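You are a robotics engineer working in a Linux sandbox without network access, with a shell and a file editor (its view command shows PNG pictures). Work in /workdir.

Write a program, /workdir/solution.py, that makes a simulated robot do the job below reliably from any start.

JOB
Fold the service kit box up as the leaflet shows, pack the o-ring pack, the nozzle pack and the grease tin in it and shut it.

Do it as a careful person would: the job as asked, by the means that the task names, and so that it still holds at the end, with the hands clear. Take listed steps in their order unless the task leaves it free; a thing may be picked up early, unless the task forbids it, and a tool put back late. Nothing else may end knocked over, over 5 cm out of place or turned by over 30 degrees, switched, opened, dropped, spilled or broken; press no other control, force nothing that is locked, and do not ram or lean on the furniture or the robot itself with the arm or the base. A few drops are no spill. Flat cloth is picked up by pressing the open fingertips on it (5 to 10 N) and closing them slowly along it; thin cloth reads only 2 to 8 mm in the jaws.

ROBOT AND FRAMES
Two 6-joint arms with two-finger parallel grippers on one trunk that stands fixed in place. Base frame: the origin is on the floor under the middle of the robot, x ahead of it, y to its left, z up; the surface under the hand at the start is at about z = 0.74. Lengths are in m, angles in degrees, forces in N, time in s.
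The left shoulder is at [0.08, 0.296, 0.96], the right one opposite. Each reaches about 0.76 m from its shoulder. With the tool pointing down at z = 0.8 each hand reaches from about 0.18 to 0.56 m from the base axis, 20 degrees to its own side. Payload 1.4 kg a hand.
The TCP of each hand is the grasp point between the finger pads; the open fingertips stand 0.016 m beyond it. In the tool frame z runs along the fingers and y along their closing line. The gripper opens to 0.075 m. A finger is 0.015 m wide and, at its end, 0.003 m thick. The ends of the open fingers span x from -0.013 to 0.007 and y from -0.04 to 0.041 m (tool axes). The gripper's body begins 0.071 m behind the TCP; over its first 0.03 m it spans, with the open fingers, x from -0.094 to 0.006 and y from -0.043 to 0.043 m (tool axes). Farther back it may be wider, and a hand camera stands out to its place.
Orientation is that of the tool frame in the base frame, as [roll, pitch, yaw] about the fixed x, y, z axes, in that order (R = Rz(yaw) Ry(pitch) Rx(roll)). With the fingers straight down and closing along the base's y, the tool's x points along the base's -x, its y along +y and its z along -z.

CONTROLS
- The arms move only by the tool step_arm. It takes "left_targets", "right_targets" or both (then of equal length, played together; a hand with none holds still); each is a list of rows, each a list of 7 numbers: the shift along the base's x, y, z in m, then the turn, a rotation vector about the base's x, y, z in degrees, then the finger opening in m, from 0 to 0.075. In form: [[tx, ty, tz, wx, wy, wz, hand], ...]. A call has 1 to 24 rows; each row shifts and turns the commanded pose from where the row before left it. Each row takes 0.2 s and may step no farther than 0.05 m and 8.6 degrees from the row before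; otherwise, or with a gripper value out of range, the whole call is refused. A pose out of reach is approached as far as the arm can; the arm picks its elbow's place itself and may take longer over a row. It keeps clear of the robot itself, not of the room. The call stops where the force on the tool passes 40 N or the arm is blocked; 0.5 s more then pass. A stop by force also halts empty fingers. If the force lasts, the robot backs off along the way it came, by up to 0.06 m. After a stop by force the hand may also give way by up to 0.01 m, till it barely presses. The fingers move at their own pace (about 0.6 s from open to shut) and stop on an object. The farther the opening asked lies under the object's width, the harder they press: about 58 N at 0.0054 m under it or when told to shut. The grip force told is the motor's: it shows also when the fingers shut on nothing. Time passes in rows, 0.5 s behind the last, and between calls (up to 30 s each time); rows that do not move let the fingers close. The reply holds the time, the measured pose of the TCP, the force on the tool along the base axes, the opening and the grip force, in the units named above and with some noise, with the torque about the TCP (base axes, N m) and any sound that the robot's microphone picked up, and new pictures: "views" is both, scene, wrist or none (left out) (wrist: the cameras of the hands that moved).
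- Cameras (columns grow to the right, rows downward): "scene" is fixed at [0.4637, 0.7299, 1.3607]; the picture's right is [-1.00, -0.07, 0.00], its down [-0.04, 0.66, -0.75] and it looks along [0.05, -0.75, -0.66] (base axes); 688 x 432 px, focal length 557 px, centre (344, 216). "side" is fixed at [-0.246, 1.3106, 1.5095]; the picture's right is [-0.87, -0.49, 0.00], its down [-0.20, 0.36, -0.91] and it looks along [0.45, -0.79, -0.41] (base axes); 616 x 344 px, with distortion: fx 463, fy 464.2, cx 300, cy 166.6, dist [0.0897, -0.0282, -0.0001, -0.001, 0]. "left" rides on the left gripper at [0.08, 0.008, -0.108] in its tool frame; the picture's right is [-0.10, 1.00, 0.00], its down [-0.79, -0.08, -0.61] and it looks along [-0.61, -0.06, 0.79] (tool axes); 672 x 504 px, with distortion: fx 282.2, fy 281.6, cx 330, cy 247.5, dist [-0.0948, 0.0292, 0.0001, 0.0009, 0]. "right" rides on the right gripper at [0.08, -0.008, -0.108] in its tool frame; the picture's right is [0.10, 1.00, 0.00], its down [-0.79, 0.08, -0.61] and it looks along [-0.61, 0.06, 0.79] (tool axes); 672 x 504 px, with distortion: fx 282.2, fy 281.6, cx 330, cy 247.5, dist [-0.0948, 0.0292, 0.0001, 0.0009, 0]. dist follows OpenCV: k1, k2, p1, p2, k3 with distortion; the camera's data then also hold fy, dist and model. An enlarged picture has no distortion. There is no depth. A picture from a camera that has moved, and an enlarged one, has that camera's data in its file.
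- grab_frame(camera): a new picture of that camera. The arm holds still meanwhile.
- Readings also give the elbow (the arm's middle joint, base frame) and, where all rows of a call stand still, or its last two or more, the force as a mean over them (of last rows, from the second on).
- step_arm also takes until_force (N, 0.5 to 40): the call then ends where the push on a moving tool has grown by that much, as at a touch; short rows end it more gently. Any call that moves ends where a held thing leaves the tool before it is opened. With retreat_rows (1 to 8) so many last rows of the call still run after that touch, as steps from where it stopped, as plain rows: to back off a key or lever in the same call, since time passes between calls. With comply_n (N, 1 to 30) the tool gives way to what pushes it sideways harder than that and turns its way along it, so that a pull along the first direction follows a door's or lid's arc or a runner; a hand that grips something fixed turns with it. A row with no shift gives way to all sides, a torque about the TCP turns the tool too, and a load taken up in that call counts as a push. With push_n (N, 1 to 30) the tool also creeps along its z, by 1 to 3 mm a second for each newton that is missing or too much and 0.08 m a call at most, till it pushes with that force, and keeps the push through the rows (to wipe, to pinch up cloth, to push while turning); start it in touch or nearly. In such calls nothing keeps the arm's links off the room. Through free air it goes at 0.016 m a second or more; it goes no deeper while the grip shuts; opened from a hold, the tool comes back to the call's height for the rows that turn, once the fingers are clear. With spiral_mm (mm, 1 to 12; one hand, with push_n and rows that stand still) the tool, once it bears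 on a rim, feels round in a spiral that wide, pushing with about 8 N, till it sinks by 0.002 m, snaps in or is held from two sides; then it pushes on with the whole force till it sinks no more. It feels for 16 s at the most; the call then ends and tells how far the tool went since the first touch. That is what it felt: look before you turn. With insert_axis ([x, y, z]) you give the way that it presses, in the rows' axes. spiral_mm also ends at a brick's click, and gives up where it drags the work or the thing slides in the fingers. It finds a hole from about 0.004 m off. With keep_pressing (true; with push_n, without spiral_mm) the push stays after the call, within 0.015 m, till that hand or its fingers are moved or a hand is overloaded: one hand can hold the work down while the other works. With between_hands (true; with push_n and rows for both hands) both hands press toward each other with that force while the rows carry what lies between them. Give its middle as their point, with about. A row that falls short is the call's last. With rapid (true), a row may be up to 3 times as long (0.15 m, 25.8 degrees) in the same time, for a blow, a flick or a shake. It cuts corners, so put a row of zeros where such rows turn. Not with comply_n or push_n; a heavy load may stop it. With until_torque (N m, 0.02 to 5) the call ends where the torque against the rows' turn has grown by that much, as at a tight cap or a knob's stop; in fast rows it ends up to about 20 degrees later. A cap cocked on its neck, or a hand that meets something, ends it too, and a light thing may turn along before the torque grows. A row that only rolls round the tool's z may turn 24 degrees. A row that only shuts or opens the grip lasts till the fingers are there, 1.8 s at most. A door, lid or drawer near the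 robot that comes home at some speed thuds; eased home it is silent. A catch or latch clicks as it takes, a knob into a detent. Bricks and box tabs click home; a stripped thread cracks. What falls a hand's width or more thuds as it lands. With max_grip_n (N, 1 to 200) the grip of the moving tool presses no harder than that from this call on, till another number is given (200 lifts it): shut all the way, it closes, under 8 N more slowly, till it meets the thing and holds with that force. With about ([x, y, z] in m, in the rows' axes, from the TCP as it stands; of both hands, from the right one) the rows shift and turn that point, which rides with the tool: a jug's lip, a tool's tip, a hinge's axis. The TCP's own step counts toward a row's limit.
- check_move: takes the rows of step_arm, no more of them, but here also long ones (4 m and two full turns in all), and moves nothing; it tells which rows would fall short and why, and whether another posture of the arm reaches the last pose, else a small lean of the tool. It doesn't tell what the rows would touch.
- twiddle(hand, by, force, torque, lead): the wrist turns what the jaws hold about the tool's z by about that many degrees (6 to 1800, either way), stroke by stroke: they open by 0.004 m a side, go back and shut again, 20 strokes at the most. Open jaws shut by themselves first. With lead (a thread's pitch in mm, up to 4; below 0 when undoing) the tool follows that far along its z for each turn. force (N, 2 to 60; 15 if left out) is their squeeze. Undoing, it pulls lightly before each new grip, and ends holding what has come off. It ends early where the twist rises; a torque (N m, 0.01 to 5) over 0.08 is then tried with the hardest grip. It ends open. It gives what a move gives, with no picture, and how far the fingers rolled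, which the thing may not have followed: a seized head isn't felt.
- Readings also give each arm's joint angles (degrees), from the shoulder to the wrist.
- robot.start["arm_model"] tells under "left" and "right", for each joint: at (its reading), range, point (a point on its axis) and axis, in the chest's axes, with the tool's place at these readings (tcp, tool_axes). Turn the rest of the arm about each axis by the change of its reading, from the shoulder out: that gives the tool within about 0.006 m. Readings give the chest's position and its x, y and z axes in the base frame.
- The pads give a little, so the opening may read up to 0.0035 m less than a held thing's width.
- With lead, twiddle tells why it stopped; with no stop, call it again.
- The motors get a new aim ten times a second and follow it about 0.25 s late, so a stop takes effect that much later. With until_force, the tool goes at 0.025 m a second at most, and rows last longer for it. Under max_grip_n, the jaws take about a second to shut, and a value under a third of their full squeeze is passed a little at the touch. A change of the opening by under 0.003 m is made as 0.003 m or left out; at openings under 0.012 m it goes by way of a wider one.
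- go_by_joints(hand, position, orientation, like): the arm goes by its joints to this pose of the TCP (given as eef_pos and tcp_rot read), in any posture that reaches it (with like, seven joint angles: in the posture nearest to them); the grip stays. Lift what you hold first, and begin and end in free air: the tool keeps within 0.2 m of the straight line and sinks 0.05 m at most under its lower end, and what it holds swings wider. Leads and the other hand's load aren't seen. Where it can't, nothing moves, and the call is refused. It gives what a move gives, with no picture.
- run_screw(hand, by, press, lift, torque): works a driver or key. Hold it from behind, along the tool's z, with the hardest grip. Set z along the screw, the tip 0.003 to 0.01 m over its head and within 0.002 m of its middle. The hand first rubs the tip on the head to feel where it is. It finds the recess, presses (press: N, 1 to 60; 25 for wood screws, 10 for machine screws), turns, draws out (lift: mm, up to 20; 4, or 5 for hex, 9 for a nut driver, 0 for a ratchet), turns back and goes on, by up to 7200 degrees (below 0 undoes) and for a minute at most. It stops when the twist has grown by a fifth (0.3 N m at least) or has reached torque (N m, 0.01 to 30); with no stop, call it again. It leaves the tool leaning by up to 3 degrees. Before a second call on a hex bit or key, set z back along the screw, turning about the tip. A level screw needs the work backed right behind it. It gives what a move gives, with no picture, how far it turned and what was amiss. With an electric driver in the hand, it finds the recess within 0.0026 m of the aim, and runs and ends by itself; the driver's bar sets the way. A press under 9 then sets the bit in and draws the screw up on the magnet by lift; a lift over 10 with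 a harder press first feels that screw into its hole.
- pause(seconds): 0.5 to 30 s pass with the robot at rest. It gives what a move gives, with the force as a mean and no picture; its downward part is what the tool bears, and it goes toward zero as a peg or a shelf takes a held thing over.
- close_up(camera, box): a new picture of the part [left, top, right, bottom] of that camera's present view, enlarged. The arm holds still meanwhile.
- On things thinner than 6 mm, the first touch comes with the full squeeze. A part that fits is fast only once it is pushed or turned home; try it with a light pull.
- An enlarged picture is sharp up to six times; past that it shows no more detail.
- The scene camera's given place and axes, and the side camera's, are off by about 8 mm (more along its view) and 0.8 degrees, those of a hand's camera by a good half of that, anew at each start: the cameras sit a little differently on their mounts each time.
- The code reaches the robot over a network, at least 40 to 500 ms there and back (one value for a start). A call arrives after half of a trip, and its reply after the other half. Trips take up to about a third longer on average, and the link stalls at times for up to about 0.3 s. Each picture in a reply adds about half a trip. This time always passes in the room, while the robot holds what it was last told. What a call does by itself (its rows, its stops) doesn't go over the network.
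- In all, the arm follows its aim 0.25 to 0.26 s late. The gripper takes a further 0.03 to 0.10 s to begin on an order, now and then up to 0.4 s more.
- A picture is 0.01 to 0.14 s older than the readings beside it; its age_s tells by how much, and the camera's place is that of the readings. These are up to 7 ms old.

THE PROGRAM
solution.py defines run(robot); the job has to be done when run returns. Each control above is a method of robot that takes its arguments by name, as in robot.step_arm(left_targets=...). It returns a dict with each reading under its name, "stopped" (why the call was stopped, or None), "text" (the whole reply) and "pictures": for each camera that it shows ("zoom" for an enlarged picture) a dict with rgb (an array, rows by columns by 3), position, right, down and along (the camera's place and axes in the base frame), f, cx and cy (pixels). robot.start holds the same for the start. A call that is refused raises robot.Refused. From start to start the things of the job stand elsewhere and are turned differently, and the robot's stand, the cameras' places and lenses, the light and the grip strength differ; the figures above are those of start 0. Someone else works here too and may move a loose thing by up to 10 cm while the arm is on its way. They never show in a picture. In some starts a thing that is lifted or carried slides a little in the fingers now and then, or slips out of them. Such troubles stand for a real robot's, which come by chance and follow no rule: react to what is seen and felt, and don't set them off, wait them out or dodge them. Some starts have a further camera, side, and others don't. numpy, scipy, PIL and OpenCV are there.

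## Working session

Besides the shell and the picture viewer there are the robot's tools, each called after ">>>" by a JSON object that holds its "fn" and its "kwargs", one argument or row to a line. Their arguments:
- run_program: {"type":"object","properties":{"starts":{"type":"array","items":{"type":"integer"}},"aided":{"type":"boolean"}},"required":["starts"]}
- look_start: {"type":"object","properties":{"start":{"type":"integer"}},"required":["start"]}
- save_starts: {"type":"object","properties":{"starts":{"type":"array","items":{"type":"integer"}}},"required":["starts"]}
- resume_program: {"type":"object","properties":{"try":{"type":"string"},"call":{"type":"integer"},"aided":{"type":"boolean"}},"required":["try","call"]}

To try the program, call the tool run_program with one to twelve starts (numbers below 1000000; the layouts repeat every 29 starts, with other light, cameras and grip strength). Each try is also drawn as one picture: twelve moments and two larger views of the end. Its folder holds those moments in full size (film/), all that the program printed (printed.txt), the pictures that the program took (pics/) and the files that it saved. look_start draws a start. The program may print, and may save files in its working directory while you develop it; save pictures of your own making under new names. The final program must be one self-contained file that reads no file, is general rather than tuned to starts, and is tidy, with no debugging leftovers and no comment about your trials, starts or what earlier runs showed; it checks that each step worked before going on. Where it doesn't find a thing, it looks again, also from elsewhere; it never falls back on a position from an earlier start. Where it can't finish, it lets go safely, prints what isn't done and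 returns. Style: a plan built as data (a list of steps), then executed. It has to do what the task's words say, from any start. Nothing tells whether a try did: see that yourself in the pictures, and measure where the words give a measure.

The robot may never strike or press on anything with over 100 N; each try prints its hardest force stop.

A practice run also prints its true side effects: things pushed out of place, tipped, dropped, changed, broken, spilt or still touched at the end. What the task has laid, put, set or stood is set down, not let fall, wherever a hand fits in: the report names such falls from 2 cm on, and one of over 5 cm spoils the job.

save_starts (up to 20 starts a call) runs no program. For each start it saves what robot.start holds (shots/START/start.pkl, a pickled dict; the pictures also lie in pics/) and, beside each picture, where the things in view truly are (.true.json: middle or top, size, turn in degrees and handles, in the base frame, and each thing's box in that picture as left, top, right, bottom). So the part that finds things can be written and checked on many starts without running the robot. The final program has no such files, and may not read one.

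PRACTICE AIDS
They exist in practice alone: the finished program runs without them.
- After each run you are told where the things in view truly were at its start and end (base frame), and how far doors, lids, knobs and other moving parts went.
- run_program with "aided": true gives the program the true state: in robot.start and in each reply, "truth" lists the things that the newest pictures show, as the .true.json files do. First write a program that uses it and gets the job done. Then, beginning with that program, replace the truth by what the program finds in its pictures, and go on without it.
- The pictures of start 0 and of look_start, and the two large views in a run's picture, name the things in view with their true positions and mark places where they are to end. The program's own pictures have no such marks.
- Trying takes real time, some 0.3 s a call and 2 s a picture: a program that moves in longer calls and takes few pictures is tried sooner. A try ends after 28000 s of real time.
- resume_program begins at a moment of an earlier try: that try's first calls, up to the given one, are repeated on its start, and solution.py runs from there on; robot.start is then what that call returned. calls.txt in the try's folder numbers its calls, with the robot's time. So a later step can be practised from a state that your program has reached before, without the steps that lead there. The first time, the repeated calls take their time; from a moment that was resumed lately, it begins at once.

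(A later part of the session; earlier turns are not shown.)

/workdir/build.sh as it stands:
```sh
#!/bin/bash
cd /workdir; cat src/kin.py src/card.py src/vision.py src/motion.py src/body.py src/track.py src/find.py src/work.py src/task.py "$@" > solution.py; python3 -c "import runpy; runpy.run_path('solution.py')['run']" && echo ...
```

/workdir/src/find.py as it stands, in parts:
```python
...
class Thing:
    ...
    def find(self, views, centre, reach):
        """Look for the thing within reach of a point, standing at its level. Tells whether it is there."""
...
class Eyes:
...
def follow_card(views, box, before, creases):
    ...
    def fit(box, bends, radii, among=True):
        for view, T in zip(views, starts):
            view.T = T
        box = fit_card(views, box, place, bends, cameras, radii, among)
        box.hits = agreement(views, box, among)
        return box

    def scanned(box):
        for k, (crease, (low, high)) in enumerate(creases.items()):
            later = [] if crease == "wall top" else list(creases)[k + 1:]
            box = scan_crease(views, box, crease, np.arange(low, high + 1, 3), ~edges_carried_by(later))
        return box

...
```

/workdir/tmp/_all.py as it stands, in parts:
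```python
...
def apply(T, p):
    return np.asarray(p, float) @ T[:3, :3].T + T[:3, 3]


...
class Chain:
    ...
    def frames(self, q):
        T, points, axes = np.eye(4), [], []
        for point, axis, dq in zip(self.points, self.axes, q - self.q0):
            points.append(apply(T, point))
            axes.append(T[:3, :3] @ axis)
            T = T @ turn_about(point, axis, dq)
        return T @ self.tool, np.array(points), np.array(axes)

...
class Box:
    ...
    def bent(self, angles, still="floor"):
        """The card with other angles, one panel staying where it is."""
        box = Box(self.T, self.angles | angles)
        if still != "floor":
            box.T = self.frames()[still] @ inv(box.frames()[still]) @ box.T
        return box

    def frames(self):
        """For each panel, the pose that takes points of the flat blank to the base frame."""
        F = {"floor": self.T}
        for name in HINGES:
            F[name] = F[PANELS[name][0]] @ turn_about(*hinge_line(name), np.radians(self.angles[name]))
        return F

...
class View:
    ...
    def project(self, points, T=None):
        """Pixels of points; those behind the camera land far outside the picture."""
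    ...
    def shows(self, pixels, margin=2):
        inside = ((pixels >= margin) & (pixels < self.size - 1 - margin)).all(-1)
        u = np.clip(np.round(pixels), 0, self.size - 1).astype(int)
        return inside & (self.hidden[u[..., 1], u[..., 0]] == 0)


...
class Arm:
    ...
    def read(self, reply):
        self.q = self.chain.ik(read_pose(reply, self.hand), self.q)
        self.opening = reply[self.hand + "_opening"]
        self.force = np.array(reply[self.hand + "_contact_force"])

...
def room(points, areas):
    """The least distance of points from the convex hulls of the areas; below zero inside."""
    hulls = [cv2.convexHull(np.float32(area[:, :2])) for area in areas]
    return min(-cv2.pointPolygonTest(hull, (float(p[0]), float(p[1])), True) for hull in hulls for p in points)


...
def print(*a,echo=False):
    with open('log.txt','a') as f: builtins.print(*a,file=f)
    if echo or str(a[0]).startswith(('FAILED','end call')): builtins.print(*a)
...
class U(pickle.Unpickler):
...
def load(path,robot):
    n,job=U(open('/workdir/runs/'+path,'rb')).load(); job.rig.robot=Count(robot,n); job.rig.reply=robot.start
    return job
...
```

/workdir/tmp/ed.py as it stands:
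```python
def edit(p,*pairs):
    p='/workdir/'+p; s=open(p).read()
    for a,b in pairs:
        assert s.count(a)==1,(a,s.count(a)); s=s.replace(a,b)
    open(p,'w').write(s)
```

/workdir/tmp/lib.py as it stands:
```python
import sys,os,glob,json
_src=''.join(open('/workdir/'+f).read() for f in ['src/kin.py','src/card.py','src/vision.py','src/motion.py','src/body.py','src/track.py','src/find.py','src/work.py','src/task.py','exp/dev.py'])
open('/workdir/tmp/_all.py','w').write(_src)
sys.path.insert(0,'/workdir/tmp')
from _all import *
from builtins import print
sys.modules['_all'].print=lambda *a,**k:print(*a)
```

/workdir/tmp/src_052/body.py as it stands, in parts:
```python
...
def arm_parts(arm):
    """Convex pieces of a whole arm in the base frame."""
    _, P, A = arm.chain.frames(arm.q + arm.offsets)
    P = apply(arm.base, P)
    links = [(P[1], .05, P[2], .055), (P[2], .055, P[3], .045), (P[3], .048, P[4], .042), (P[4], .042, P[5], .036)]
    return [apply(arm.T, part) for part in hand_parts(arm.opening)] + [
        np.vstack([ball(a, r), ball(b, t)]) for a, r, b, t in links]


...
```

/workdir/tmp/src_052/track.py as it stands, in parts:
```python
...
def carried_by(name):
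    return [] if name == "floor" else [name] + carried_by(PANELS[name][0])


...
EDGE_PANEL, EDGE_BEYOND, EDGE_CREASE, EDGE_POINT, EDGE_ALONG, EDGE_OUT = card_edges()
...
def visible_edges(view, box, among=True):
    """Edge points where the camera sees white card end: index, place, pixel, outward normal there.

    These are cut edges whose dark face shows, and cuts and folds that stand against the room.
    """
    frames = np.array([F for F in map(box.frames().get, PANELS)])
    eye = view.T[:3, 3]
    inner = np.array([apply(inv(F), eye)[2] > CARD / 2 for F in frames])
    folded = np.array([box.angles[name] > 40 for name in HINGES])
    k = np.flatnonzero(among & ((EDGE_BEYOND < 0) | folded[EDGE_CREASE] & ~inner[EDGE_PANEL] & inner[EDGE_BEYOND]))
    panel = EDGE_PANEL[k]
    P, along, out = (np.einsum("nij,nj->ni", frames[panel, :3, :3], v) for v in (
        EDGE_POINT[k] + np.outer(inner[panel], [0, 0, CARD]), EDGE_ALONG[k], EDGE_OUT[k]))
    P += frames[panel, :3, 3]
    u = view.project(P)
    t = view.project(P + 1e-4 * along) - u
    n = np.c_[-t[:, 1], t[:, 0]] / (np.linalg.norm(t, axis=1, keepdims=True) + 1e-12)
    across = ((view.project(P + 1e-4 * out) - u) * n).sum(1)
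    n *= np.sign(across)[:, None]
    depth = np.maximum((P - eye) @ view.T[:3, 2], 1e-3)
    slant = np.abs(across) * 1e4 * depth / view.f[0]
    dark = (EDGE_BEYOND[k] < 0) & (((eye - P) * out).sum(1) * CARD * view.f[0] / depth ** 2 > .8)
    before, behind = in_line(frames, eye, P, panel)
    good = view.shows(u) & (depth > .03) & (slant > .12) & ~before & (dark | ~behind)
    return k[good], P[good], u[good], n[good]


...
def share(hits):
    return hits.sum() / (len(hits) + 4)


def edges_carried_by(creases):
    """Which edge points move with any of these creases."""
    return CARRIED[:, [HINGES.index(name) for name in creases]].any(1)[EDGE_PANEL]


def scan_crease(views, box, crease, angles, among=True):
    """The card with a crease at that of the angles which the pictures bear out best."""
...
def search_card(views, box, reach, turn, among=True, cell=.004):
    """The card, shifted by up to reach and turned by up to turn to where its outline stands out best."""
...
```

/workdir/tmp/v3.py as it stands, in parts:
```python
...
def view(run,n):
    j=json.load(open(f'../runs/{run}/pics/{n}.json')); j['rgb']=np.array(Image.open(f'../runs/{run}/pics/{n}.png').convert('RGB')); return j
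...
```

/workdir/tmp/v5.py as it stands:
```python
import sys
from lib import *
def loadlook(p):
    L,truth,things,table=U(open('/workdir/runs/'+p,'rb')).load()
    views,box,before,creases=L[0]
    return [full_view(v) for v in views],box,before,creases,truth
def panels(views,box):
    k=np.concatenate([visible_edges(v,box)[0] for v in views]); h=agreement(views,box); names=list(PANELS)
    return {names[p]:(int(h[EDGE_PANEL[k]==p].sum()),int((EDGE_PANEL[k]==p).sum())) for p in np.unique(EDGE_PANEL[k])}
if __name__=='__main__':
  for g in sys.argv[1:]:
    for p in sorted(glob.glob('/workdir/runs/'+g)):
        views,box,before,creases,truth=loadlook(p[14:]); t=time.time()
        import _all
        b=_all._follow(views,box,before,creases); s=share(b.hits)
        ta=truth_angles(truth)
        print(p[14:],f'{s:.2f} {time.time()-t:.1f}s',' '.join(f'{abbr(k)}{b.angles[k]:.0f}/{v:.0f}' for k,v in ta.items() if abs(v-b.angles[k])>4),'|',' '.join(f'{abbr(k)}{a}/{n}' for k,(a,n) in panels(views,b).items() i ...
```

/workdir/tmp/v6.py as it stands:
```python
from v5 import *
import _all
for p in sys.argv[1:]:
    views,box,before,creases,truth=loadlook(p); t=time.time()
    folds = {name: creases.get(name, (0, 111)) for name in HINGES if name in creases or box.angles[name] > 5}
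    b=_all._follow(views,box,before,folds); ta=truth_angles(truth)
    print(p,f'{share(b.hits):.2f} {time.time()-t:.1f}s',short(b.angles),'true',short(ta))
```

View /workdir/tmp/a.png

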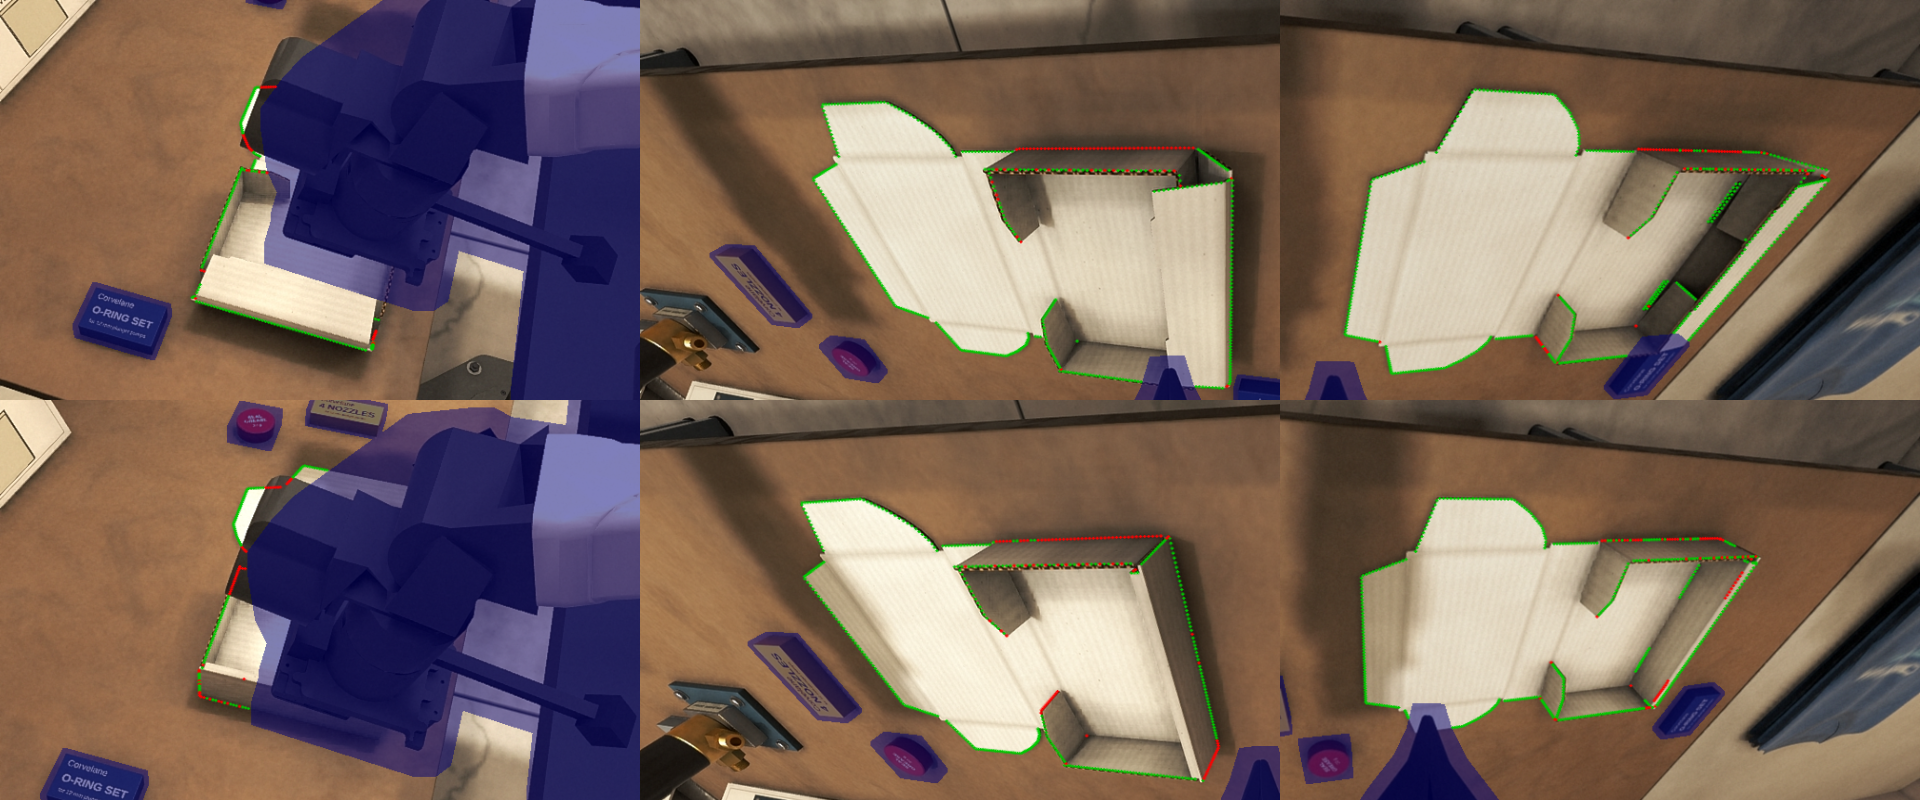

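```bash
cd /workdir/tmp && cat > e4.py <<'EOF'
from ed import edit
edit('src/track.py',
('''    good = view.shows(u) & (depth > .03) & (slant > .12) & ~before & (dark | ~behind)
''','''    shaded = (EDGE_BEYOND[k] == 0) & (frames[panel, 2, 2] < .6)
    good = view.shows(u) & (depth > .03) & (slant > .12) & ~before & ~shaded & (dark | ~behind)
'''),
('''    These are cut edges whose dark face shows, and cuts and folds that stand against the room.
''','''    These are cut edges whose dark face shows, and cuts and folds that stand against the room,
    but not the shaded feet of the walls.
'''))
s=open('/workdir/src/find.py').read()
i=s.index('    def scanned(box):')
s=s[:i]+'''    def scanned(box, branch, alone):
        for k, crease in enumerate(branch):
            later = branch[k + 1:] if alone and crease != "wall top" else []
            low, high = creases[crease]
            box = scan_crease(views, box, crease, np.arange(low, high + 1, 3), ~edges_carried_by(later))
        return box

    def best(boxes):
        """The first is what is expected; another has to be clearly better."""
        return max(boxes, key=lambda box: 2 * box.hits.sum() - len(box.hits) + 30 * (box is boxes[0]))

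    def refined(box):
        return fit(box, loose | dict.fromkeys(creases, 8), [.004, .003, .002, .0015])

    placed = [fit(box, loose, [.008, .005, .003, .002], steady)]
    for reach, turn in ((.04, 10), (.14, 40), (.22, 100)):
        if share(best(placed).hits) < .75:
            placed.append(fit(search_card(views, box, reach, turn, steady), loose, [.008, .005, .003, .002], steady))
    box = refined(best(placed).bent({crease: box.angles[crease] for crease in creases}))
    for root in dict.fromkeys(carried_by(crease)[-1] for crease in creases):
        branch = [crease for crease in creases if root in carried_by(crease)]
        unchanged = box.bent({crease: before[crease] for crease in branch})
        sprung = box.bent({crease: .65 * box.angles[crease] for crease in branch})
        box = best([box, *map(refined, (scanned(box, branch, True), scanned(unchanged, branch, True), scanned(sprung, branch, False)))])
    return refined(box)
'''
open('/workdir/src/find.py','w').write(s)
EOF
python3 e4.py; python3 v6.py 057_start9/look_0524.pkl 057_start9/look_0511.pkl 059_start9/look_0545.pkl 058_start9/look_0556.pkl 057_start9/look_0382.pkl 057_start9/look_0462.pkl; python3 v5.py '057_start9/look_0[2-4]*.pkl' '057_start9/look_05[12]*.pkl' '059_start9/look*.pkl' '057_start12/look_0[1-6]*.pkl'  '057_start6/look_0[23][0-4]*.pkl'
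python3 - <<'EOF'
from v5 import *
views,box,before,creases,truth=loadlook('059_start9/look_0545.pkl')
v=views[0]; im=np.ascontiguousarray(v.rgb[...,::-1]); c,_=cv2.findContours(v.hidden,cv2.RETR_LIST,cv2.CHAIN_APPROX_NONE); cv2.drawContours(im,c,-1,(0,255,0),1); cv2.imwrite('a.png',cv2.convertScaleAbs(im,alpha=1.8))
EOF
```

```text
057_start9/look_0524.pkl 0.90 5.7s FW=53 WT=62 IW=55 LS=86 LFE=86 LBE=83 RS=88 RFE=86 RBE=90 true IW=58 WT=59 RFE=87 FW=53 RS=87 LFE=87 RBE=91 LS=87 LBE=84
057_start9/look_0511.pkl 0.84 5.4s FW=91 WT=81 IW=96 LS=88 LFE=89 LBE=83 RS=89 RFE=93 RBE=89 true WT=70 RFE=90 FW=90 IW=108 RS=88 LFE=90 RBE=91
059_start9/look_0545.pkl 0.86 5.5s FW=89 WT=84 IW=95 LS=88 LFE=89 LBE=83 RS=89 RFE=90 RBE=90 true WT=88 RFE=90 FW=89 IW=91 RS=89 LFE=90 RBE=91
058_start9/look_0556.pkl 0.91 5.6s FW=52 WT=60 IW=42 LS=83 LFE=89 LBE=83 RS=84 RFE=88 RBE=90 true WT=65 IW=38 RFE=89 FW=52 RS=84 LFE=89 RBE=91
057_start9/look_0382.pkl 0.94 3.8s LS=83 LFE=85 LBE=87 RS=83 RFE=90 RBE=91 true RFE=89 RS=84 LS=84 LFE=84 LBE=87 RBE=92
057_start9/look_0462.pkl 0.90 5.0s FW=12 WT=65 LS=83 LFE=89 LBE=84 RS=83 RFE=89 RBE=90 true RFE=89 WT=64 FW=11 RS=83 LFE=88 RBE=91
057_start9/look_0211.pkl 0.99 0.3s  | 
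057_start9/look_0231.pkl 0.99 0.7s  | 
057_start9/look_0265.pkl 0.94 1.6s  | RBE76/111
057_start9/look_0291.pkl 0.90 1.1s  | FW20/33 RBE67/103
057_start9/look_0312.pkl 0.90 1.1s  | 
057_start9/look_0334.pkl 0.92 1.1s  | 
057_start9/look_0358.pkl 0.93 1.1s  | LFE46/68
057_start9/look_0382.pkl 0.94 1.1s  | LFE45/68
057_start9/look_0397.pkl 0.91 0.4s  | RS54/92
057_start9/look_0413.pkl 0.91 0.3s  | RS53/92
057_start9/look_0433.pkl 0.91 0.8s  | RS51/92
057_start9/look_0462.pkl 0.90 1.4s  | RS53/92
057_start9/look_0511.pkl 0.77 2.0s WT96/70 IW94/108 | F26/48 FW23/50 IW34/91 LFE2/43 RFE3/22
057_start9/look_0524.pkl 0.77 0.2s IW96/58 WT82/59 FW91/53 | FW9/47 WT0/56 IW0/7 LFE0/26 RS64/105 RFE4/31
059_start9/look_0545.pkl 0.87 0.2s WT83/88 IW96/91 | FW27/57 LFE1/13 RFE2/7
057_start12/look_0102.pkl 1.00 0.3s  | 
057_start12/look_0144.pkl 1.00 0.3s  | 
057_start12/look_0160.pkl 1.00 0.8s  | 
057_start12/look_0195.pkl 0.95 1.7s  | RFE69/112
057_start12/look_0218.pkl 0.91 1.2s  | FW24/36 RFE76/112
057_start12/look_0240.pkl 0.91 1.2s  | RFE72/112
057_start12/look_0267.pkl 0.92 1.2s  | RFE73/112
057_start12/look_0291.pkl 0.93 1.2s  | RFE61/89
057_start12/look_0316.pkl 0.93 1.1s  | RFE58/89
057_start12/look_0330.pkl 0.93 0.4s  | RS92/137
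057_start12/look_0349.pkl 0.93 0.4s  | RS91/137
057_start12/look_0367.pkl 0.93 0.4s  | RS92/137
057_start6/look_0202.pkl 0.92 1.1s  | WT6/9
057_start6/look_0227.pkl 0.92 1.1s  | 
057_start6/look_0302.pkl 0.95 1.1s  | F45/65
057_start6/look_0318.pkl 0.88 0.4s  | 
057_start6/look_0338.pkl 0.88 0.9s  | 
```

View /workdir/tmp/a.png

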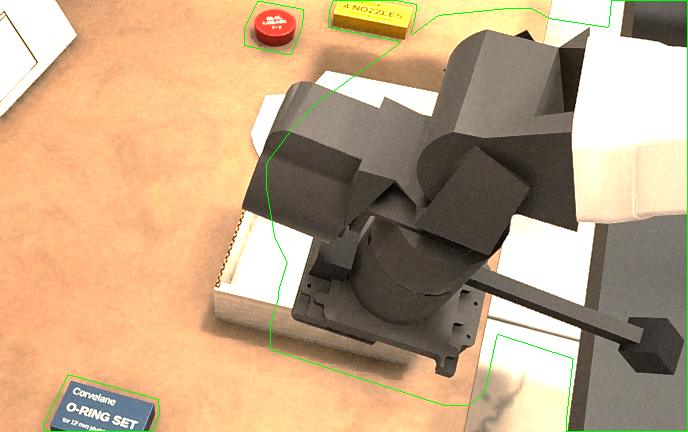

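```bash
cd /workdir/tmp && python3 - <<'EOF'
from v5 import *
n,job=U(open('/workdir/runs/057_start9/ck_17.pkl','rb')).load()
for h,a in job.arms.items():
    _,P,A=a.chain.frames(a.q+a.offsets); print(h,P[3:]*1000,A[3:]*100)
views,box,before,creases,truth=loadlook('059_start9/look_0545.pkl'); v=views[0]
a=job.arms['left']; _,P,A=a.chain.frames(a.q+a.offsets); P=apply(a.base,P)
for k in (3,4,5): print(k,v.project(P[k]),[v.project(P[k]+s*.05*A[k]) for s in (1,-1)])
EOF
```

```text
left [[ 282.8  296.2 1205.8]
 [ 334.7  295.4 1140. ]
 [ 301.7  285.7 1099.7]] [[  1.8 100.   -0. ]
 [ 98.4  -1.7  17.7]
 [-16.5  29.1  94.2]]
right [[ 274.1 -293.7 1213.8]
 [ 327.7 -292.2 1149.2]
 [ 295.6 -283.6 1108. ]] [[ -2.8 100.   -0. ]
 [-97.9  -2.8 -20.2]
 [ 18.7  27.5 -94.3]]
3 [488.1 135.8] [array([468. , 220.2]), array([505.6,  62.1])]
4 [355.4 203.5] [array([260.1, 167.8]), array([452. , 239.6])]
5 [413.1 255.6] [array([437.7, 222.5]), array([392.5, 283.5])]
```

```bash
cd /workdir/tmp && python3 - <<'EOF'
from ed import edit
edit('src/body.py',("""    links = [(P[1], .05, P[2], .055), (P[2], .055, P[3], .045), (P[3], .048, P[4], .042), (P[4], .042, P[5], .036)]
""","""    motor = 1.5 * P[4] - .5 * P[5]
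    links = [(P[1], .05, P[2], .055), (P[2], .055, P[3], .045), (P[3], .048, motor, .046), (P[4], .042, P[5], .036)]
"""))
edit('src/task.py',("> .74:","> .82:"))
EOF
cd .. && ./build.sh exp/dev.py
```

```text
built
```

>>> {"fn": "run_program", "kwargs": {
  "starts": [9,12,0,6,3,4],
  "aided": true
}}

```text
start 9: the program ran to its end; ended at 1820 s after 944 calls; force stops 0; side effects: none; picture: runs/061_start9/film.png
truly, at the start (base frame, m): service kit box middle [0.454, 0.074, 0.741], turned -61.0 degrees; o-ring pack middle [0.39, 0.275, 0.749], turned 121.0 degrees; service kit box inside top [0.455, 0.075, 0.743], turned -61.0 degrees; nozzle pack middle [0.442, -0.241, 0.749], turned -100.0 degrees; grease tin middle [0.608, -0.087, 0.749], turned -153.0 degrees; service kit box left front ear middle [0.319, 0.124, 0.741], turned to -0.0 degrees (shut 90.0, open 0.0); service kit box left side middle [0.401, 0.17, 0.741], turned to 0.0 degrees (shut 90.0, open 0.0); service kit box front wall middle [0.374, 0.03, 0.741], turned to -0.0 degrees (shut 90.0, open 0.0); service kit box wall top middle [0.351, 0.017, 0.741], turned to -0.0 degrees (shut 90.0, open 0.0); service kit box right front ear middle [0.424, -0.067, 0.741], turned to -0.0 degrees (shut 90.0, open 0.0); service kit box inner wall middle [0.329, 0.005, 0.741], turned to 0.0 degrees (shut 90.0, open 0.0); service kit box left back ear middle [0.481, 0.213, 0.741], turned to 0.0 degrees (shut 90.0, open 0.0); service kit box right side middle [0.507, -0.022, 0.741], turned to 0.0 degrees (shut 90.0, open 0.0); service kit box back wall middle [0.534, 0.118, 0.741], turned to -0.0 degrees (shut 90.0, open 0.0); service kit box left lid wing middle [0.565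, 0.248, 0.741], turned to 0.0 degrees (shut 90.0, open 0.0); service kit box right back ear middle [0.586, 0.022, 0.741], turned to 0.0 degrees (shut 90.0, open 0.0)
truly, at the end (base frame, m): service kit box middle [0.366, 0.04, 0.741], turned -178.0 degrees; o-ring pack middle [0.393, 0.067, 0.752], turned -178.0 degrees; service kit box inside top [0.366, 0.039, 0.743], turned -178.0 degrees; nozzle pack middle [0.393, 0.01, 0.752], turned -177.0 degrees; grease tin middle [0.32, 0.036, 0.752], turned -167.0 degrees; service kit box lid flap middle [0.368, -0.014, 0.917], turned to 1.1 degrees (shut 90.0, open 0.0); service kit box wall top middle [0.363, 0.106, 0.787], turned to 88.6 degrees (shut 90.0, open 0.0); service kit box right front ear middle [0.306, 0.104, 0.763], turned to 89.6 degrees (shut 90.0, open 0.0); service kit box right lid wing middle [0.286, -0.024, 0.836], turned to 88.4 degrees (shut 90.0, open 0.0); service kit box lid middle [0.369, -0.038, 0.838], turned to 55.2 degrees (shut 90.0, open 0.0); service kit box front wall middle [0.363, 0.11, 0.764], turned to 89.3 degrees (shut 90.0, open 0.0); service kit box inner wall middle [0.363, 0.103, 0.765], turned to 90.5 degrees (shut 90.0, open 0.0); service kit box left front ear middle [0.421, 0.109, 0.764], turned to 89.6 degrees (shut 90.0, open 0.0); service kit box right side middle [0.28, 0.037, 0.764], turned to 91.3 degrees (shut 90.0, open 0.0); service kit box right back ear middle [0.308, -0.028, 0.763], turned to 89.3 degrees (shut 90.0, open 0.0); service kit box back wall middle [0.369, -0.043, 0.759], turned to 51.8 degrees (shut 90.0, open 0.0)
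truly, parts that move: service kit box left front ear turns from 90 (shut) to 0 (open) degrees: -0 at the start, -6.9 to 153.8 on the way, 89.6 at the end; service kit box left side turns from 90 (shut) to 0 (open) degrees: 0 at the start, 0 to 139.5 on the way, 89.8 at the end; service kit box front wall turns from 90 (shut) to 0 (open) degrees: -0 at the start, -0.2 to 90.6 on the way, 89.3 at the end; service kit box wall top turns from 90 (shut) to 0 (open) degrees: -0 at the start, -0 to 104.6 on the way, 88.6 at the end; service kit box right front ear turns from 90 (shut) to 0 (open) degrees: -0 at the start, -7.2 to 156.8 on the way, 89.6 at the end; service kit box inner wall turns from 90 (shut) to 0 (open) degrees: 0 at the start, -0.6 to 108.2 on the way, 90.5 at the end; service kit box left back ear turns from 90 (shut) to 0 (open) degrees: 0 at the start, -7.2 to 150.6 on the way, 90 at the end; service kit box right side turns from 90 (shut) to 0 (open) degrees: 0 at the start, -0.1 to 139.7 on the way, 91.3 at the end
FAILED shut the box cannot shut the box

start 12: the program ran to its end; ended at 77 s after 54 calls; force stops 0; side effects: none; picture: runs/061_start12/film.png
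truly, at the start (base frame, m): service kit box middle [0.439, -0.152, 0.741], turned -105.0 degrees; o-ring pack middle [0.258, 0.051, 0.749], turned -33.0 degrees; service kit box inside top [0.44, -0.152, 0.743], turned -105.0 degrees; nozzle pack middle [0.326, -0.313, 0.749], turned -179.0 degrees; grease tin middle [0.54, -0.359, 0.749], turned -15.0 degrees; service kit box left front ear middle [0.376, -0.022, 0.741], turned to -0.0 degrees (shut 90.0, open 0.0); service kit box inner wall middle [0.3, -0.115, 0.741], turned to 0.0 degrees (shut 90.0, open 0.0); service kit box wall top middle [0.325, -0.122, 0.741], turned to -0.0 degrees (shut 90.0, open 0.0); service kit box front wall middle [0.35, -0.128, 0.741], turned to -0.0 degrees (shut 90.0, open 0.0); service kit box right front ear middle [0.319, -0.233, 0.741], turned to -0.0 degrees (shut 90.0, open 0.0); service kit box left side middle [0.467, -0.047, 0.741], turned to 0.0 degrees (shut 90.0, open 0.0); service kit box right side middle [0.41, -0.257, 0.741], turned to 0.0 degrees (shut 90.0, open 0.0); service kit box right back ear middle [0.498, -0.281, 0.741], turned to 0.0 degrees (shut 90.0, open 0.0); service kit box left back ear middle [0.555, -0.07, 0.741], turned to 0.0 degrees (shut 90.0, open 0.0); adjusting knob middle [0.455, -0.62, 0.853], turned -90.0 degrees; service kit box back wall middle [0.527, -0.176, 0.741], turned to -0.0 degrees (shut 90.0, open 0.0)
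truly, at the end (base frame, m): service kit box middle [0.439, -0.152, 0.741], turned -105.0 degrees; o-ring pack middle [0.515, 0.256, 0.749], turned 0.0 degrees; service kit box inside top [0.44, -0.152, 0.743], turned -105.0 degrees; nozzle pack middle [0.326, -0.313, 0.749], turned -179.0 degrees; grease tin middle [0.54, -0.359, 0.749], turned -15.0 degrees; service kit box right front ear middle [0.319, -0.233, 0.741], turned to -0.0 degrees (shut 90.0, open 0.0); service kit box inner wall middle [0.3, -0.115, 0.741], turned to 0.0 degrees (shut 90.0, open 0.0); service kit box wall top middle [0.325, -0.122, 0.741], turned to -0.0 degrees (shut 90.0, open 0.0); service kit box front wall middle [0.35, -0.128, 0.741], turned to -0.0 degrees (shut 90.0, open 0.0); service kit box right side middle [0.41, -0.257, 0.741], turned to 0.0 degrees (shut 90.0, open 0.0); service kit box right back ear middle [0.498, -0.281, 0.741], turned to 0.0 degrees (shut 90.0, open 0.0); service kit box left front ear middle [0.376, -0.022, 0.741], turned to -0.0 degrees (shut 90.0, open 0.0); service kit box back wall middle [0.527, -0.176, 0.741], turned to -0.0 degrees (shut 90.0, open 0.0); service kit box left side middle [0.467, -0.047, 0.741], turned to 0.0 degrees (shut 90.0, open 0.0); folded work t-shirt middle [0.429, 0.503, 0.769], turned -89.0 degrees; folded work t-shirt middle [0.436, 0.506, 0.749], turned -91.0 degrees
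truly, parts that move: service kit box left front ear turns from 90 (shut) to 0 (open) degrees: -0 at the start, -0 to -0 on the way, -0 at the end; service kit box inner wall turns from 90 (shut) to 0 (open) degrees: 0 at the start, 0 to 0 on the way, 0 at the end; service kit box wall top turns from 90 (shut) to 0 (open) degrees: -0 at the start, -0 to -0 on the way, -0 at the end; service kit box front wall turns from 90 (shut) to 0 (open) degrees: -0 at the start, -0 to -0 on the way, -0 at the end; service kit box right front ear turns from 90 (shut) to 0 (open) degrees: -0 at the start, -0 to -0 on the way, -0 at the end; service kit box left side turns from 90 (shut) to 0 (open) degrees: 0 at the start, 0 to 0 on the way, 0 at the end; service kit box right side turns from 90 (shut) to 0 (open) degrees: 0 at the start, 0 to 0 on the way, 0 at the end; service kit box right back ear turns from 90 (shut) to 0 (open) degrees: 0 at the start, 0 to 0 on the way, 0 at the end
FAILED lay the blank straight a hand fell short of its way

start 0: the program ran to its end; ended at 1778 s after 939 calls; force stops 1, the hardest at 40 N; side effects: none; picture: runs/061_start0/film.png
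truly, at the start (base frame, m): service kit box middle [0.447, 0.113, 0.741], turned -86.0 degrees; o-ring pack middle [0.536, 0.325, 0.749], turned 83.0 degrees; service kit box inside top [0.449, 0.113, 0.743], turned -86.0 degrees; nozzle pack middle [0.589, -0.139, 0.749], turned 167.0 degrees; grease tin middle [0.381, -0.104, 0.749], turned 69.0 degrees; adjusting knob middle [0.505, -0.47, 0.853], turned -90.0 degrees; service kit box left front ear middle [0.345, 0.215, 0.741], turned to -0.0 degrees (shut 90.0, open 0.0); service kit box left side middle [0.439, 0.222, 0.741], turned to 0.0 degrees (shut 90.0, open 0.0); service kit box wall top middle [0.33, 0.104, 0.741], turned to -0.0 degrees (shut 90.0, open 0.0); service kit box inner wall middle [0.305, 0.102, 0.741], turned to 0.0 degrees (shut 90.0, open 0.0); service kit box front wall middle [0.356, 0.106, 0.741], turned to -0.0 degrees (shut 90.0, open 0.0); scrap dish middle [0.385, -0.62, 0.752], turned -90.0 degrees; service kit box left back ear middle [0.53, 0.229, 0.741], turned to 0.0 degrees (shut 90.0, open 0.0); service kit box right front ear middle [0.362, -0.003, 0.741], turned to -0.0 degrees (shut 90.0, open 0.0); service kit box back wall middle [0.539, 0.12, 0.741], turned to -0.0 degrees (shut 90.0, open 0.0); new piston middle [0.545, -0.605, 0.79], turned -90.0 degrees
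truly, at the end (base frame, m): service kit box middle [0.352, 0.024, 0.741], turned 180.0 degrees; o-ring pack middle [0.385, 0.046, 0.752], turned -4.0 degrees; service kit box inside top [0.352, 0.022, 0.743], turned 180.0 degrees; nozzle pack middle [0.376, -0.006, 0.752], turned -180.0 degrees; grease tin middle [0.307, 0.023, 0.752], turned 69.0 degrees; service kit box lid flap middle [0.352, -0.046, 0.919], turned to 8.5 degrees (shut 90.0, open 0.0); service kit box right lid wing middle [0.269, -0.046, 0.839], turned to 87.4 degrees (shut 90.0, open 0.0); service kit box lid middle [0.352, -0.063, 0.839], turned to 50.9 degrees (shut 90.0, open 0.0); service kit box wall top middle [0.353, 0.09, 0.787], turned to 88.0 degrees (shut 90.0, open 0.0); service kit box right front ear middle [0.294, 0.09, 0.764], turned to 89.6 degrees (shut 90.0, open 0.0); service kit box front wall middle [0.353, 0.093, 0.764], turned to 89.3 degrees (shut 90.0, open 0.0); service kit box inner wall middle [0.353, 0.086, 0.765], turned to 91.1 degrees (shut 90.0, open 0.0); service kit box right back ear middle [0.29, -0.042, 0.764], turned to 88.4 degrees (shut 90.0, open 0.0); service kit box left lid wing middle [0.435, -0.046, 0.839], turned to 87.5 degrees (shut 90.0, open 0.0); service kit box back wall middle [0.352, -0.06, 0.759], turned to 49.3 degrees (shut 90.0, open 0.0); service kit box left front ear middle [0.411, 0.09, 0.764], turned to 89.6 degrees (shut 90.0, open 0.0)
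truly, parts that move: service kit box left front ear turns from 90 (shut) to 0 (open) degrees: -0 at the start, -6.7 to 154.9 on the way, 89.6 at the end; service kit box left side turns from 90 (shut) to 0 (open) degrees: 0 at the start, 0 to 139.3 on the way, 89.2 at the end; service kit box wall top turns from 90 (shut) to 0 (open) degrees: -0 at the start, -2.6 to 107.9 on the way, 88 at the end; service kit box inner wall turns from 90 (shut) to 0 (open) degrees: 0 at the start, -2 to 110.4 on the way, 91.1 at the end; service kit box front wall turns from 90 (shut) to 0 (open) degrees: -0 at the start, -0 to 90.7 on the way, 89.3 at the end; service kit box left back ear turns from 90 (shut) to 0 (open) degrees: 0 at the start, -6.8 to 151.3 on the way, 88.7 at the end; service kit box right front ear turns from 90 (shut) to 0 (open) degrees: -0 at the start, -7 to 155.4 on the way, 89.6 at the end; service kit box back wall turns from 90 (shut) to 0 (open) degrees: -0 at the start, -0.7 to 90.7 on the way, 49.3 at the end
FAILED shut the box the pictures do not show the box clearly

start 6: the program ran to its end; ended at 1944 s after 940 calls; force stops 0; side effects: none; picture: runs/061_start6/film.png
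truly, at the start (base frame, m): service kit box middle [0.465, -0.056, 0.741], turned -77.0 degrees; o-ring pack middle [0.579, 0.168, 0.749], turned -129.0 degrees; service kit box inside top [0.467, -0.055, 0.743], turned -77.0 degrees; nozzle pack middle [0.683, -0.324, 0.749], turned 108.0 degrees; grease tin middle [0.598, -0.257, 0.749], turned 93.0 degrees; service kit box left front ear middle [0.349, 0.029, 0.741], turned to -0.0 degrees (shut 90.0, open 0.0); service kit box inner wall middle [0.326, -0.089, 0.741], turned to -0.0 degrees (shut 90.0, open 0.0); service kit box wall top middle [0.351, -0.083, 0.741], turned to -0.0 degrees (shut 90.0, open 0.0); service kit box right front ear middle [0.399, -0.184, 0.741], turned to -0.0 degrees (shut 90.0, open 0.0); service kit box front wall middle [0.376, -0.077, 0.741], turned to -0.0 degrees (shut 90.0, open 0.0); service kit box left side middle [0.44, 0.05, 0.741], turned to 0.0 degrees (shut 90.0, open 0.0); service kit box right side middle [0.491, -0.162, 0.741], turned to 0.0 degrees (shut 90.0, open 0.0); service kit box left back ear middle [0.529, 0.071, 0.741], turned to 0.0 degrees (shut 90.0, open 0.0); service kit box back wall middle [0.555, -0.035, 0.741], turned to -0.0 degrees (shut 90.0, open 0.0); service kit box right back ear middle [0.579, -0.141, 0.741], turned to 0.0 degrees (shut 90.0, open 0.0); service kit box left lid wing middle [0.619, 0.082, 0.741], turned to 0.0 degrees (shut 90.0, open 0.0)
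truly, at the end (base frame, m): service kit box middle [0.363, 0.027, 0.741], turned 177.0 degrees; o-ring pack middle [0.396, 0.05, 0.752], turned 178.0 degrees; service kit box inside top [0.363, 0.025, 0.743], turned 177.0 degrees; nozzle pack middle [0.385, 0.0, 0.752], turned 179.0 degrees; grease tin middle [0.317, 0.03, 0.752], turned 92.0 degrees; service kit box lid flap middle [0.36, -0.034, 0.918], turned to -9.5 degrees (shut 90.0, open 0.0); service kit box wall top middle [0.366, 0.093, 0.786], turned to 91.8 degrees (shut 90.0, open 0.0); service kit box right front ear middle [0.308, 0.095, 0.764], turned to 89.6 degrees (shut 90.0, open 0.0); service kit box lid middle [0.359, -0.053, 0.839], turned to 53.8 degrees (shut 90.0, open 0.0); service kit box right lid wing middle [0.278, -0.032, 0.837], turned to 87.6 degrees (shut 90.0, open 0.0); service kit box front wall middle [0.366, 0.096, 0.764], turned to 89.4 degrees (shut 90.0, open 0.0); service kit box inner wall middle [0.366, 0.089, 0.764], turned to 87.3 degrees (shut 90.0, open 0.0); service kit box left front ear middle [0.424, 0.09, 0.764], turned to 89.6 degrees (shut 90.0, open 0.0); service kit box right side middle [0.277, 0.031, 0.764], turned to 90.0 degrees (shut 90.0, open 0.0); service kit box right back ear middle [0.299, -0.037, 0.764], turned to 89.2 degrees (shut 90.0, open 0.0); service kit box back wall middle [0.359, -0.056, 0.759], turned to 51.9 degrees (shut 90.0, open 0.0)
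truly, parts that move: service kit box left front ear turns from 90 (shut) to 0 (open) degrees: -0 at the start, -7.5 to 149.7 on the way, 89.6 at the end; service kit box inner wall turns from 90 (shut) to 0 (open) degrees: -0 at the start, -1.2 to 105.7 on the way, 87.3 at the end; service kit box wall top turns from 90 (shut) to 0 (open) degrees: -0 at the start, -0 to 109.8 on the way, 91.8 at the end; service kit box right front ear turns from 90 (shut) to 0 (open) degrees: -0 at the start, -7.7 to 154.2 on the way, 89.6 at the end; service kit box front wall turns from 90 (shut) to 0 (open) degrees: -0 at the start, -1.8 to 90.5 on the way, 89.4 at the end; service kit box left side turns from 90 (shut) to 0 (open) degrees: 0 at the start, -0.1 to 139.9 on the way, 89.4 at the end; service kit box right side turns from 90 (shut) to 0 (open) degrees: 0 at the start, 0 to 139.9 on the way, 90 at the end; service kit box left back ear turns from 90 (shut) to 0 (open) degrees: 0 at the start, -7.9 to 151.3 on the way, 90.1 at the end
FAILED shut the box cannot shut the box

start 3: the program ran to its end; ended at 1881 s after 950 calls; force stops 1, the hardest at 40 N; side effects: none; picture: runs/061_start3/film.png
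truly, at the start (base frame, m): service kit box middle [0.327, -0.046, 0.741], turned -109.0 degrees; o-ring pack middle [0.439, 0.233, 0.749], turned -180.0 degrees; service kit box inside top [0.329, -0.047, 0.743], turned -109.0 degrees; nozzle pack middle [0.336, -0.227, 0.749], turned -179.0 degrees; grease tin middle [0.62, -0.26, 0.749], turned -155.0 degrees; service kit box right back ear middle [0.378, -0.179, 0.741], turned to 0.0 degrees (shut 90.0, open 0.0); service kit box right side middle [0.292, -0.149, 0.741], turned to 0.0 degrees (shut 90.0, open 0.0); service kit box left front ear middle [0.274, 0.088, 0.741], turned to -0.0 degrees (shut 90.0, open 0.0); service kit box front wall middle [0.241, -0.016, 0.741], turned to -0.0 degrees (shut 90.0, open 0.0); service kit box wall top middle [0.216, -0.008, 0.741], turned to -0.0 degrees (shut 90.0, open 0.0); service kit box inner wall middle [0.192, 0.001, 0.741], turned to -0.0 degrees (shut 90.0, open 0.0); service kit box left side middle [0.363, 0.057, 0.741], turned to 0.0 degrees (shut 90.0, open 0.0); service kit box right lid wing middle [0.466, -0.199, 0.741], turned to 0.0 degrees (shut 90.0, open 0.0); service kit box right front ear middle [0.203, -0.118, 0.741], turned to -0.0 degrees (shut 90.0, open 0.0); service kit box back wall middle [0.414, -0.076, 0.741], turned to -0.0 degrees (shut 90.0, open 0.0); service kit box lid middle [0.496, -0.105, 0.741], turned to -0.0 degrees (shut 90.0, open 0.0)
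truly, at the end (base frame, m): service kit box middle [0.354, 0.027, 0.741], turned -179.0 degrees; o-ring pack middle [0.381, 0.052, 0.752], turned -179.0 degrees; service kit box inside top [0.354, 0.025, 0.743], turned -179.0 degrees; nozzle pack middle [0.375, 0.003, 0.752], turned -175.0 degrees; grease tin middle [0.305, 0.026, 0.752], turned -154.0 degrees; service kit box lid flap middle [0.354, -0.038, 0.917], turned to 18.5 degrees (shut 90.0, open 0.0); service kit box right lid wing middle [0.272, -0.043, 0.838], turned to 87.5 degrees (shut 90.0, open 0.0); service kit box lid middle [0.355, -0.059, 0.839], turned to 51.1 degrees (shut 90.0, open 0.0); service kit box wall top middle [0.353, 0.093, 0.787], turned to 86.6 degrees (shut 90.0, open 0.0); service kit box right front ear middle [0.294, 0.092, 0.764], turned to 89.6 degrees (shut 90.0, open 0.0); service kit box front wall middle [0.353, 0.096, 0.764], turned to 89.4 degrees (shut 90.0, open 0.0); service kit box inner wall middle [0.353, 0.089, 0.765], turned to 92.5 degrees (shut 90.0, open 0.0); service kit box right back ear middle [0.293, -0.04, 0.764], turned to 89.0 degrees (shut 90.0, open 0.0); service kit box left front ear middle [0.411, 0.094, 0.765], turned to 89.6 degrees (shut 90.0, open 0.0); service kit box back wall middle [0.355, -0.057, 0.759], turned to 49.9 degrees (shut 90.0, open 0.0); service kit box left lid wing middle [0.437, -0.041, 0.838], turned to 87.4 degrees (shut 90.0, open 0.0)
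truly, parts that move: service kit box right back ear turns from 90 (shut) to 0 (open) degrees: 0 at the start, -6.8 to 151.7 on the way, 89 at the end; service kit box right side turns from 90 (shut) to 0 (open) degrees: 0 at the start, -0.1 to 139.2 on the way, 89.4 at the end; service kit box left front ear turns from 90 (shut) to 0 (open) degrees: -0 at the start, -7 to 157.6 on the way, 89.6 at the end; service kit box front wall turns from 90 (shut) to 0 (open) degrees: -0 at the start, -0 to 90.6 on the way, 89.4 at the end; service kit box wall top turns from 90 (shut) to 0 (open) degrees: -0 at the start, -0.7 to 104.2 on the way, 86.6 at the end; service kit box inner wall turns from 90 (shut) to 0 (open) degrees: -0 at the start, -0.4 to 108.9 on the way, 92.5 at the end; service kit box left side turns from 90 (shut) to 0 (open) degrees: 0 at the start, -0.1 to 139.6 on the way, 89 at the end; service kit box right lid wing turns from 90 (shut) to 0 (open) degrees: 0 at the start, 0 to 147.1 on the way, 87.5 at the end
FAILED shut the box cannot shut the box

start 4: the program ran to its end; ended at 1951 s after 1055 calls; force stops 0; side effects: none; picture: runs/061_start4/film.png
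truly, at the start (base frame, m): service kit box middle [0.285, -0.025, 0.741], turned -79.0 degrees; o-ring pack middle [0.301, 0.166, 0.749], turned 97.0 degrees; service kit box inside top [0.287, -0.025, 0.743], turned -79.0 degrees; nozzle pack middle [0.486, -0.181, 0.749], turned -114.0 degrees; grease tin middle [0.37, -0.257, 0.749], turned -2.0 degrees; service kit box left side middle [0.265, 0.082, 0.741], turned to 0.0 degrees (shut 90.0, open 0.0); service kit box right side middle [0.306, -0.132, 0.741], turned to 0.0 degrees (shut 90.0, open 0.0); service kit box left front ear middle [0.172, 0.064, 0.741], turned to -0.0 degrees (shut 90.0, open 0.0); service kit box left back ear middle [0.354, 0.099, 0.741], turned to 0.0 degrees (shut 90.0, open 0.0); service kit box right front ear middle [0.214, -0.15, 0.741], turned to -0.0 degrees (shut 90.0, open 0.0); service kit box front wall middle [0.195, -0.043, 0.741], turned to -0.0 degrees (shut 90.0, open 0.0); service kit box back wall middle [0.376, -0.008, 0.741], turned to -0.0 degrees (shut 90.0, open 0.0); service kit box wall top middle [0.17, -0.048, 0.741], turned to -0.0 degrees (shut 90.0, open 0.0); service kit box right back ear middle [0.396, -0.115, 0.741], turned to 0.0 degrees (shut 90.0, open 0.0); service kit box inner wall middle [0.145, -0.053, 0.741], turned to -0.0 degrees (shut 90.0, open 0.0); service kit box left lid wing middle [0.444, 0.107, 0.741], turned to 0.0 degrees (shut 90.0, open 0.0)
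truly, at the end (base frame, m): service kit box middle [0.349, 0.028, 0.741], turned -179.0 degrees; o-ring pack middle [0.393, 0.052, 0.752], turned -179.0 degrees; service kit box inside top [0.349, 0.026, 0.743], turned -179.0 degrees; nozzle pack middle [0.373, 0.0, 0.752], turned -176.0 degrees; grease tin middle [0.308, 0.025, 0.752], turned -3.0 degrees; service kit box lid flap middle [0.354, -0.179, 0.861], turned to -8.1 degrees (shut 90.0, open 0.0); service kit box right lid wing middle [0.27, -0.117, 0.811], turned to 88.2 degrees (shut 90.0, open 0.0); service kit box lid middle [0.353, -0.126, 0.799], turned to 41.9 degrees (shut 90.0, open 0.0); service kit box wall top middle [0.347, 0.094, 0.786], turned to 91.0 degrees (shut 90.0, open 0.0); service kit box right front ear middle [0.289, 0.092, 0.764], turned to 89.6 degrees (shut 90.0, open 0.0); service kit box left lid wing middle [0.439, -0.113, 0.811], turned to 71.9 degrees (shut 90.0, open 0.0); service kit box front wall middle [0.347, 0.097, 0.764], turned to 89.3 degrees (shut 90.0, open 0.0); service kit box inner wall middle [0.347, 0.09, 0.764], turned to 88.1 degrees (shut 90.0, open 0.0); service kit box right back ear middle [0.289, -0.041, 0.764], turned to 87.1 degrees (shut 90.0, open 0.0); service kit box left front ear middle [0.405, 0.095, 0.764], turned to 89.6 degrees (shut 90.0, open 0.0); service kit box back wall middle [0.351, -0.064, 0.745], turned to 9.2 degrees (shut 90.0, open 0.0)
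truly, parts that move: service kit box left side turns from 90 (shut) to 0 (open) degrees: 0 at the start, -0.1 to 139.2 on the way, 89.3 at the end; service kit box right side turns from 90 (shut) to 0 (open) degrees: 0 at the start, -0.1 to 139.6 on the way, 89.3 at the end; service kit box left front ear turns from 90 (shut) to 0 (open) degrees: -0 at the start, -6.7 to 158.4 on the way, 89.6 at the end; service kit box left back ear turns from 90 (shut) to 0 (open) degrees: 0 at the start, -6.8 to 151 on the way, 84.2 at the end; service kit box right front ear turns from 90 (shut) to 0 (open) degrees: -0 at the start, -7 to 161.2 on the way, 89.6 at the end; service kit box front wall turns from 90 (shut) to 0 (open) degrees: -0 at the start, -1.6 to 90.8 on the way, 89.3 at the end; service kit box back wall turns from 90 (shut) to 0 (open) degrees: -0 at the start, -0.7 to 90.6 on the way, 9.2 at the end; service kit box wall top turns from 90 (shut) to 0 (open) degrees: -0 at the start, -0 to 110.3 on the way, 91 at the end
FAILED shut the box cannot shut the box
```

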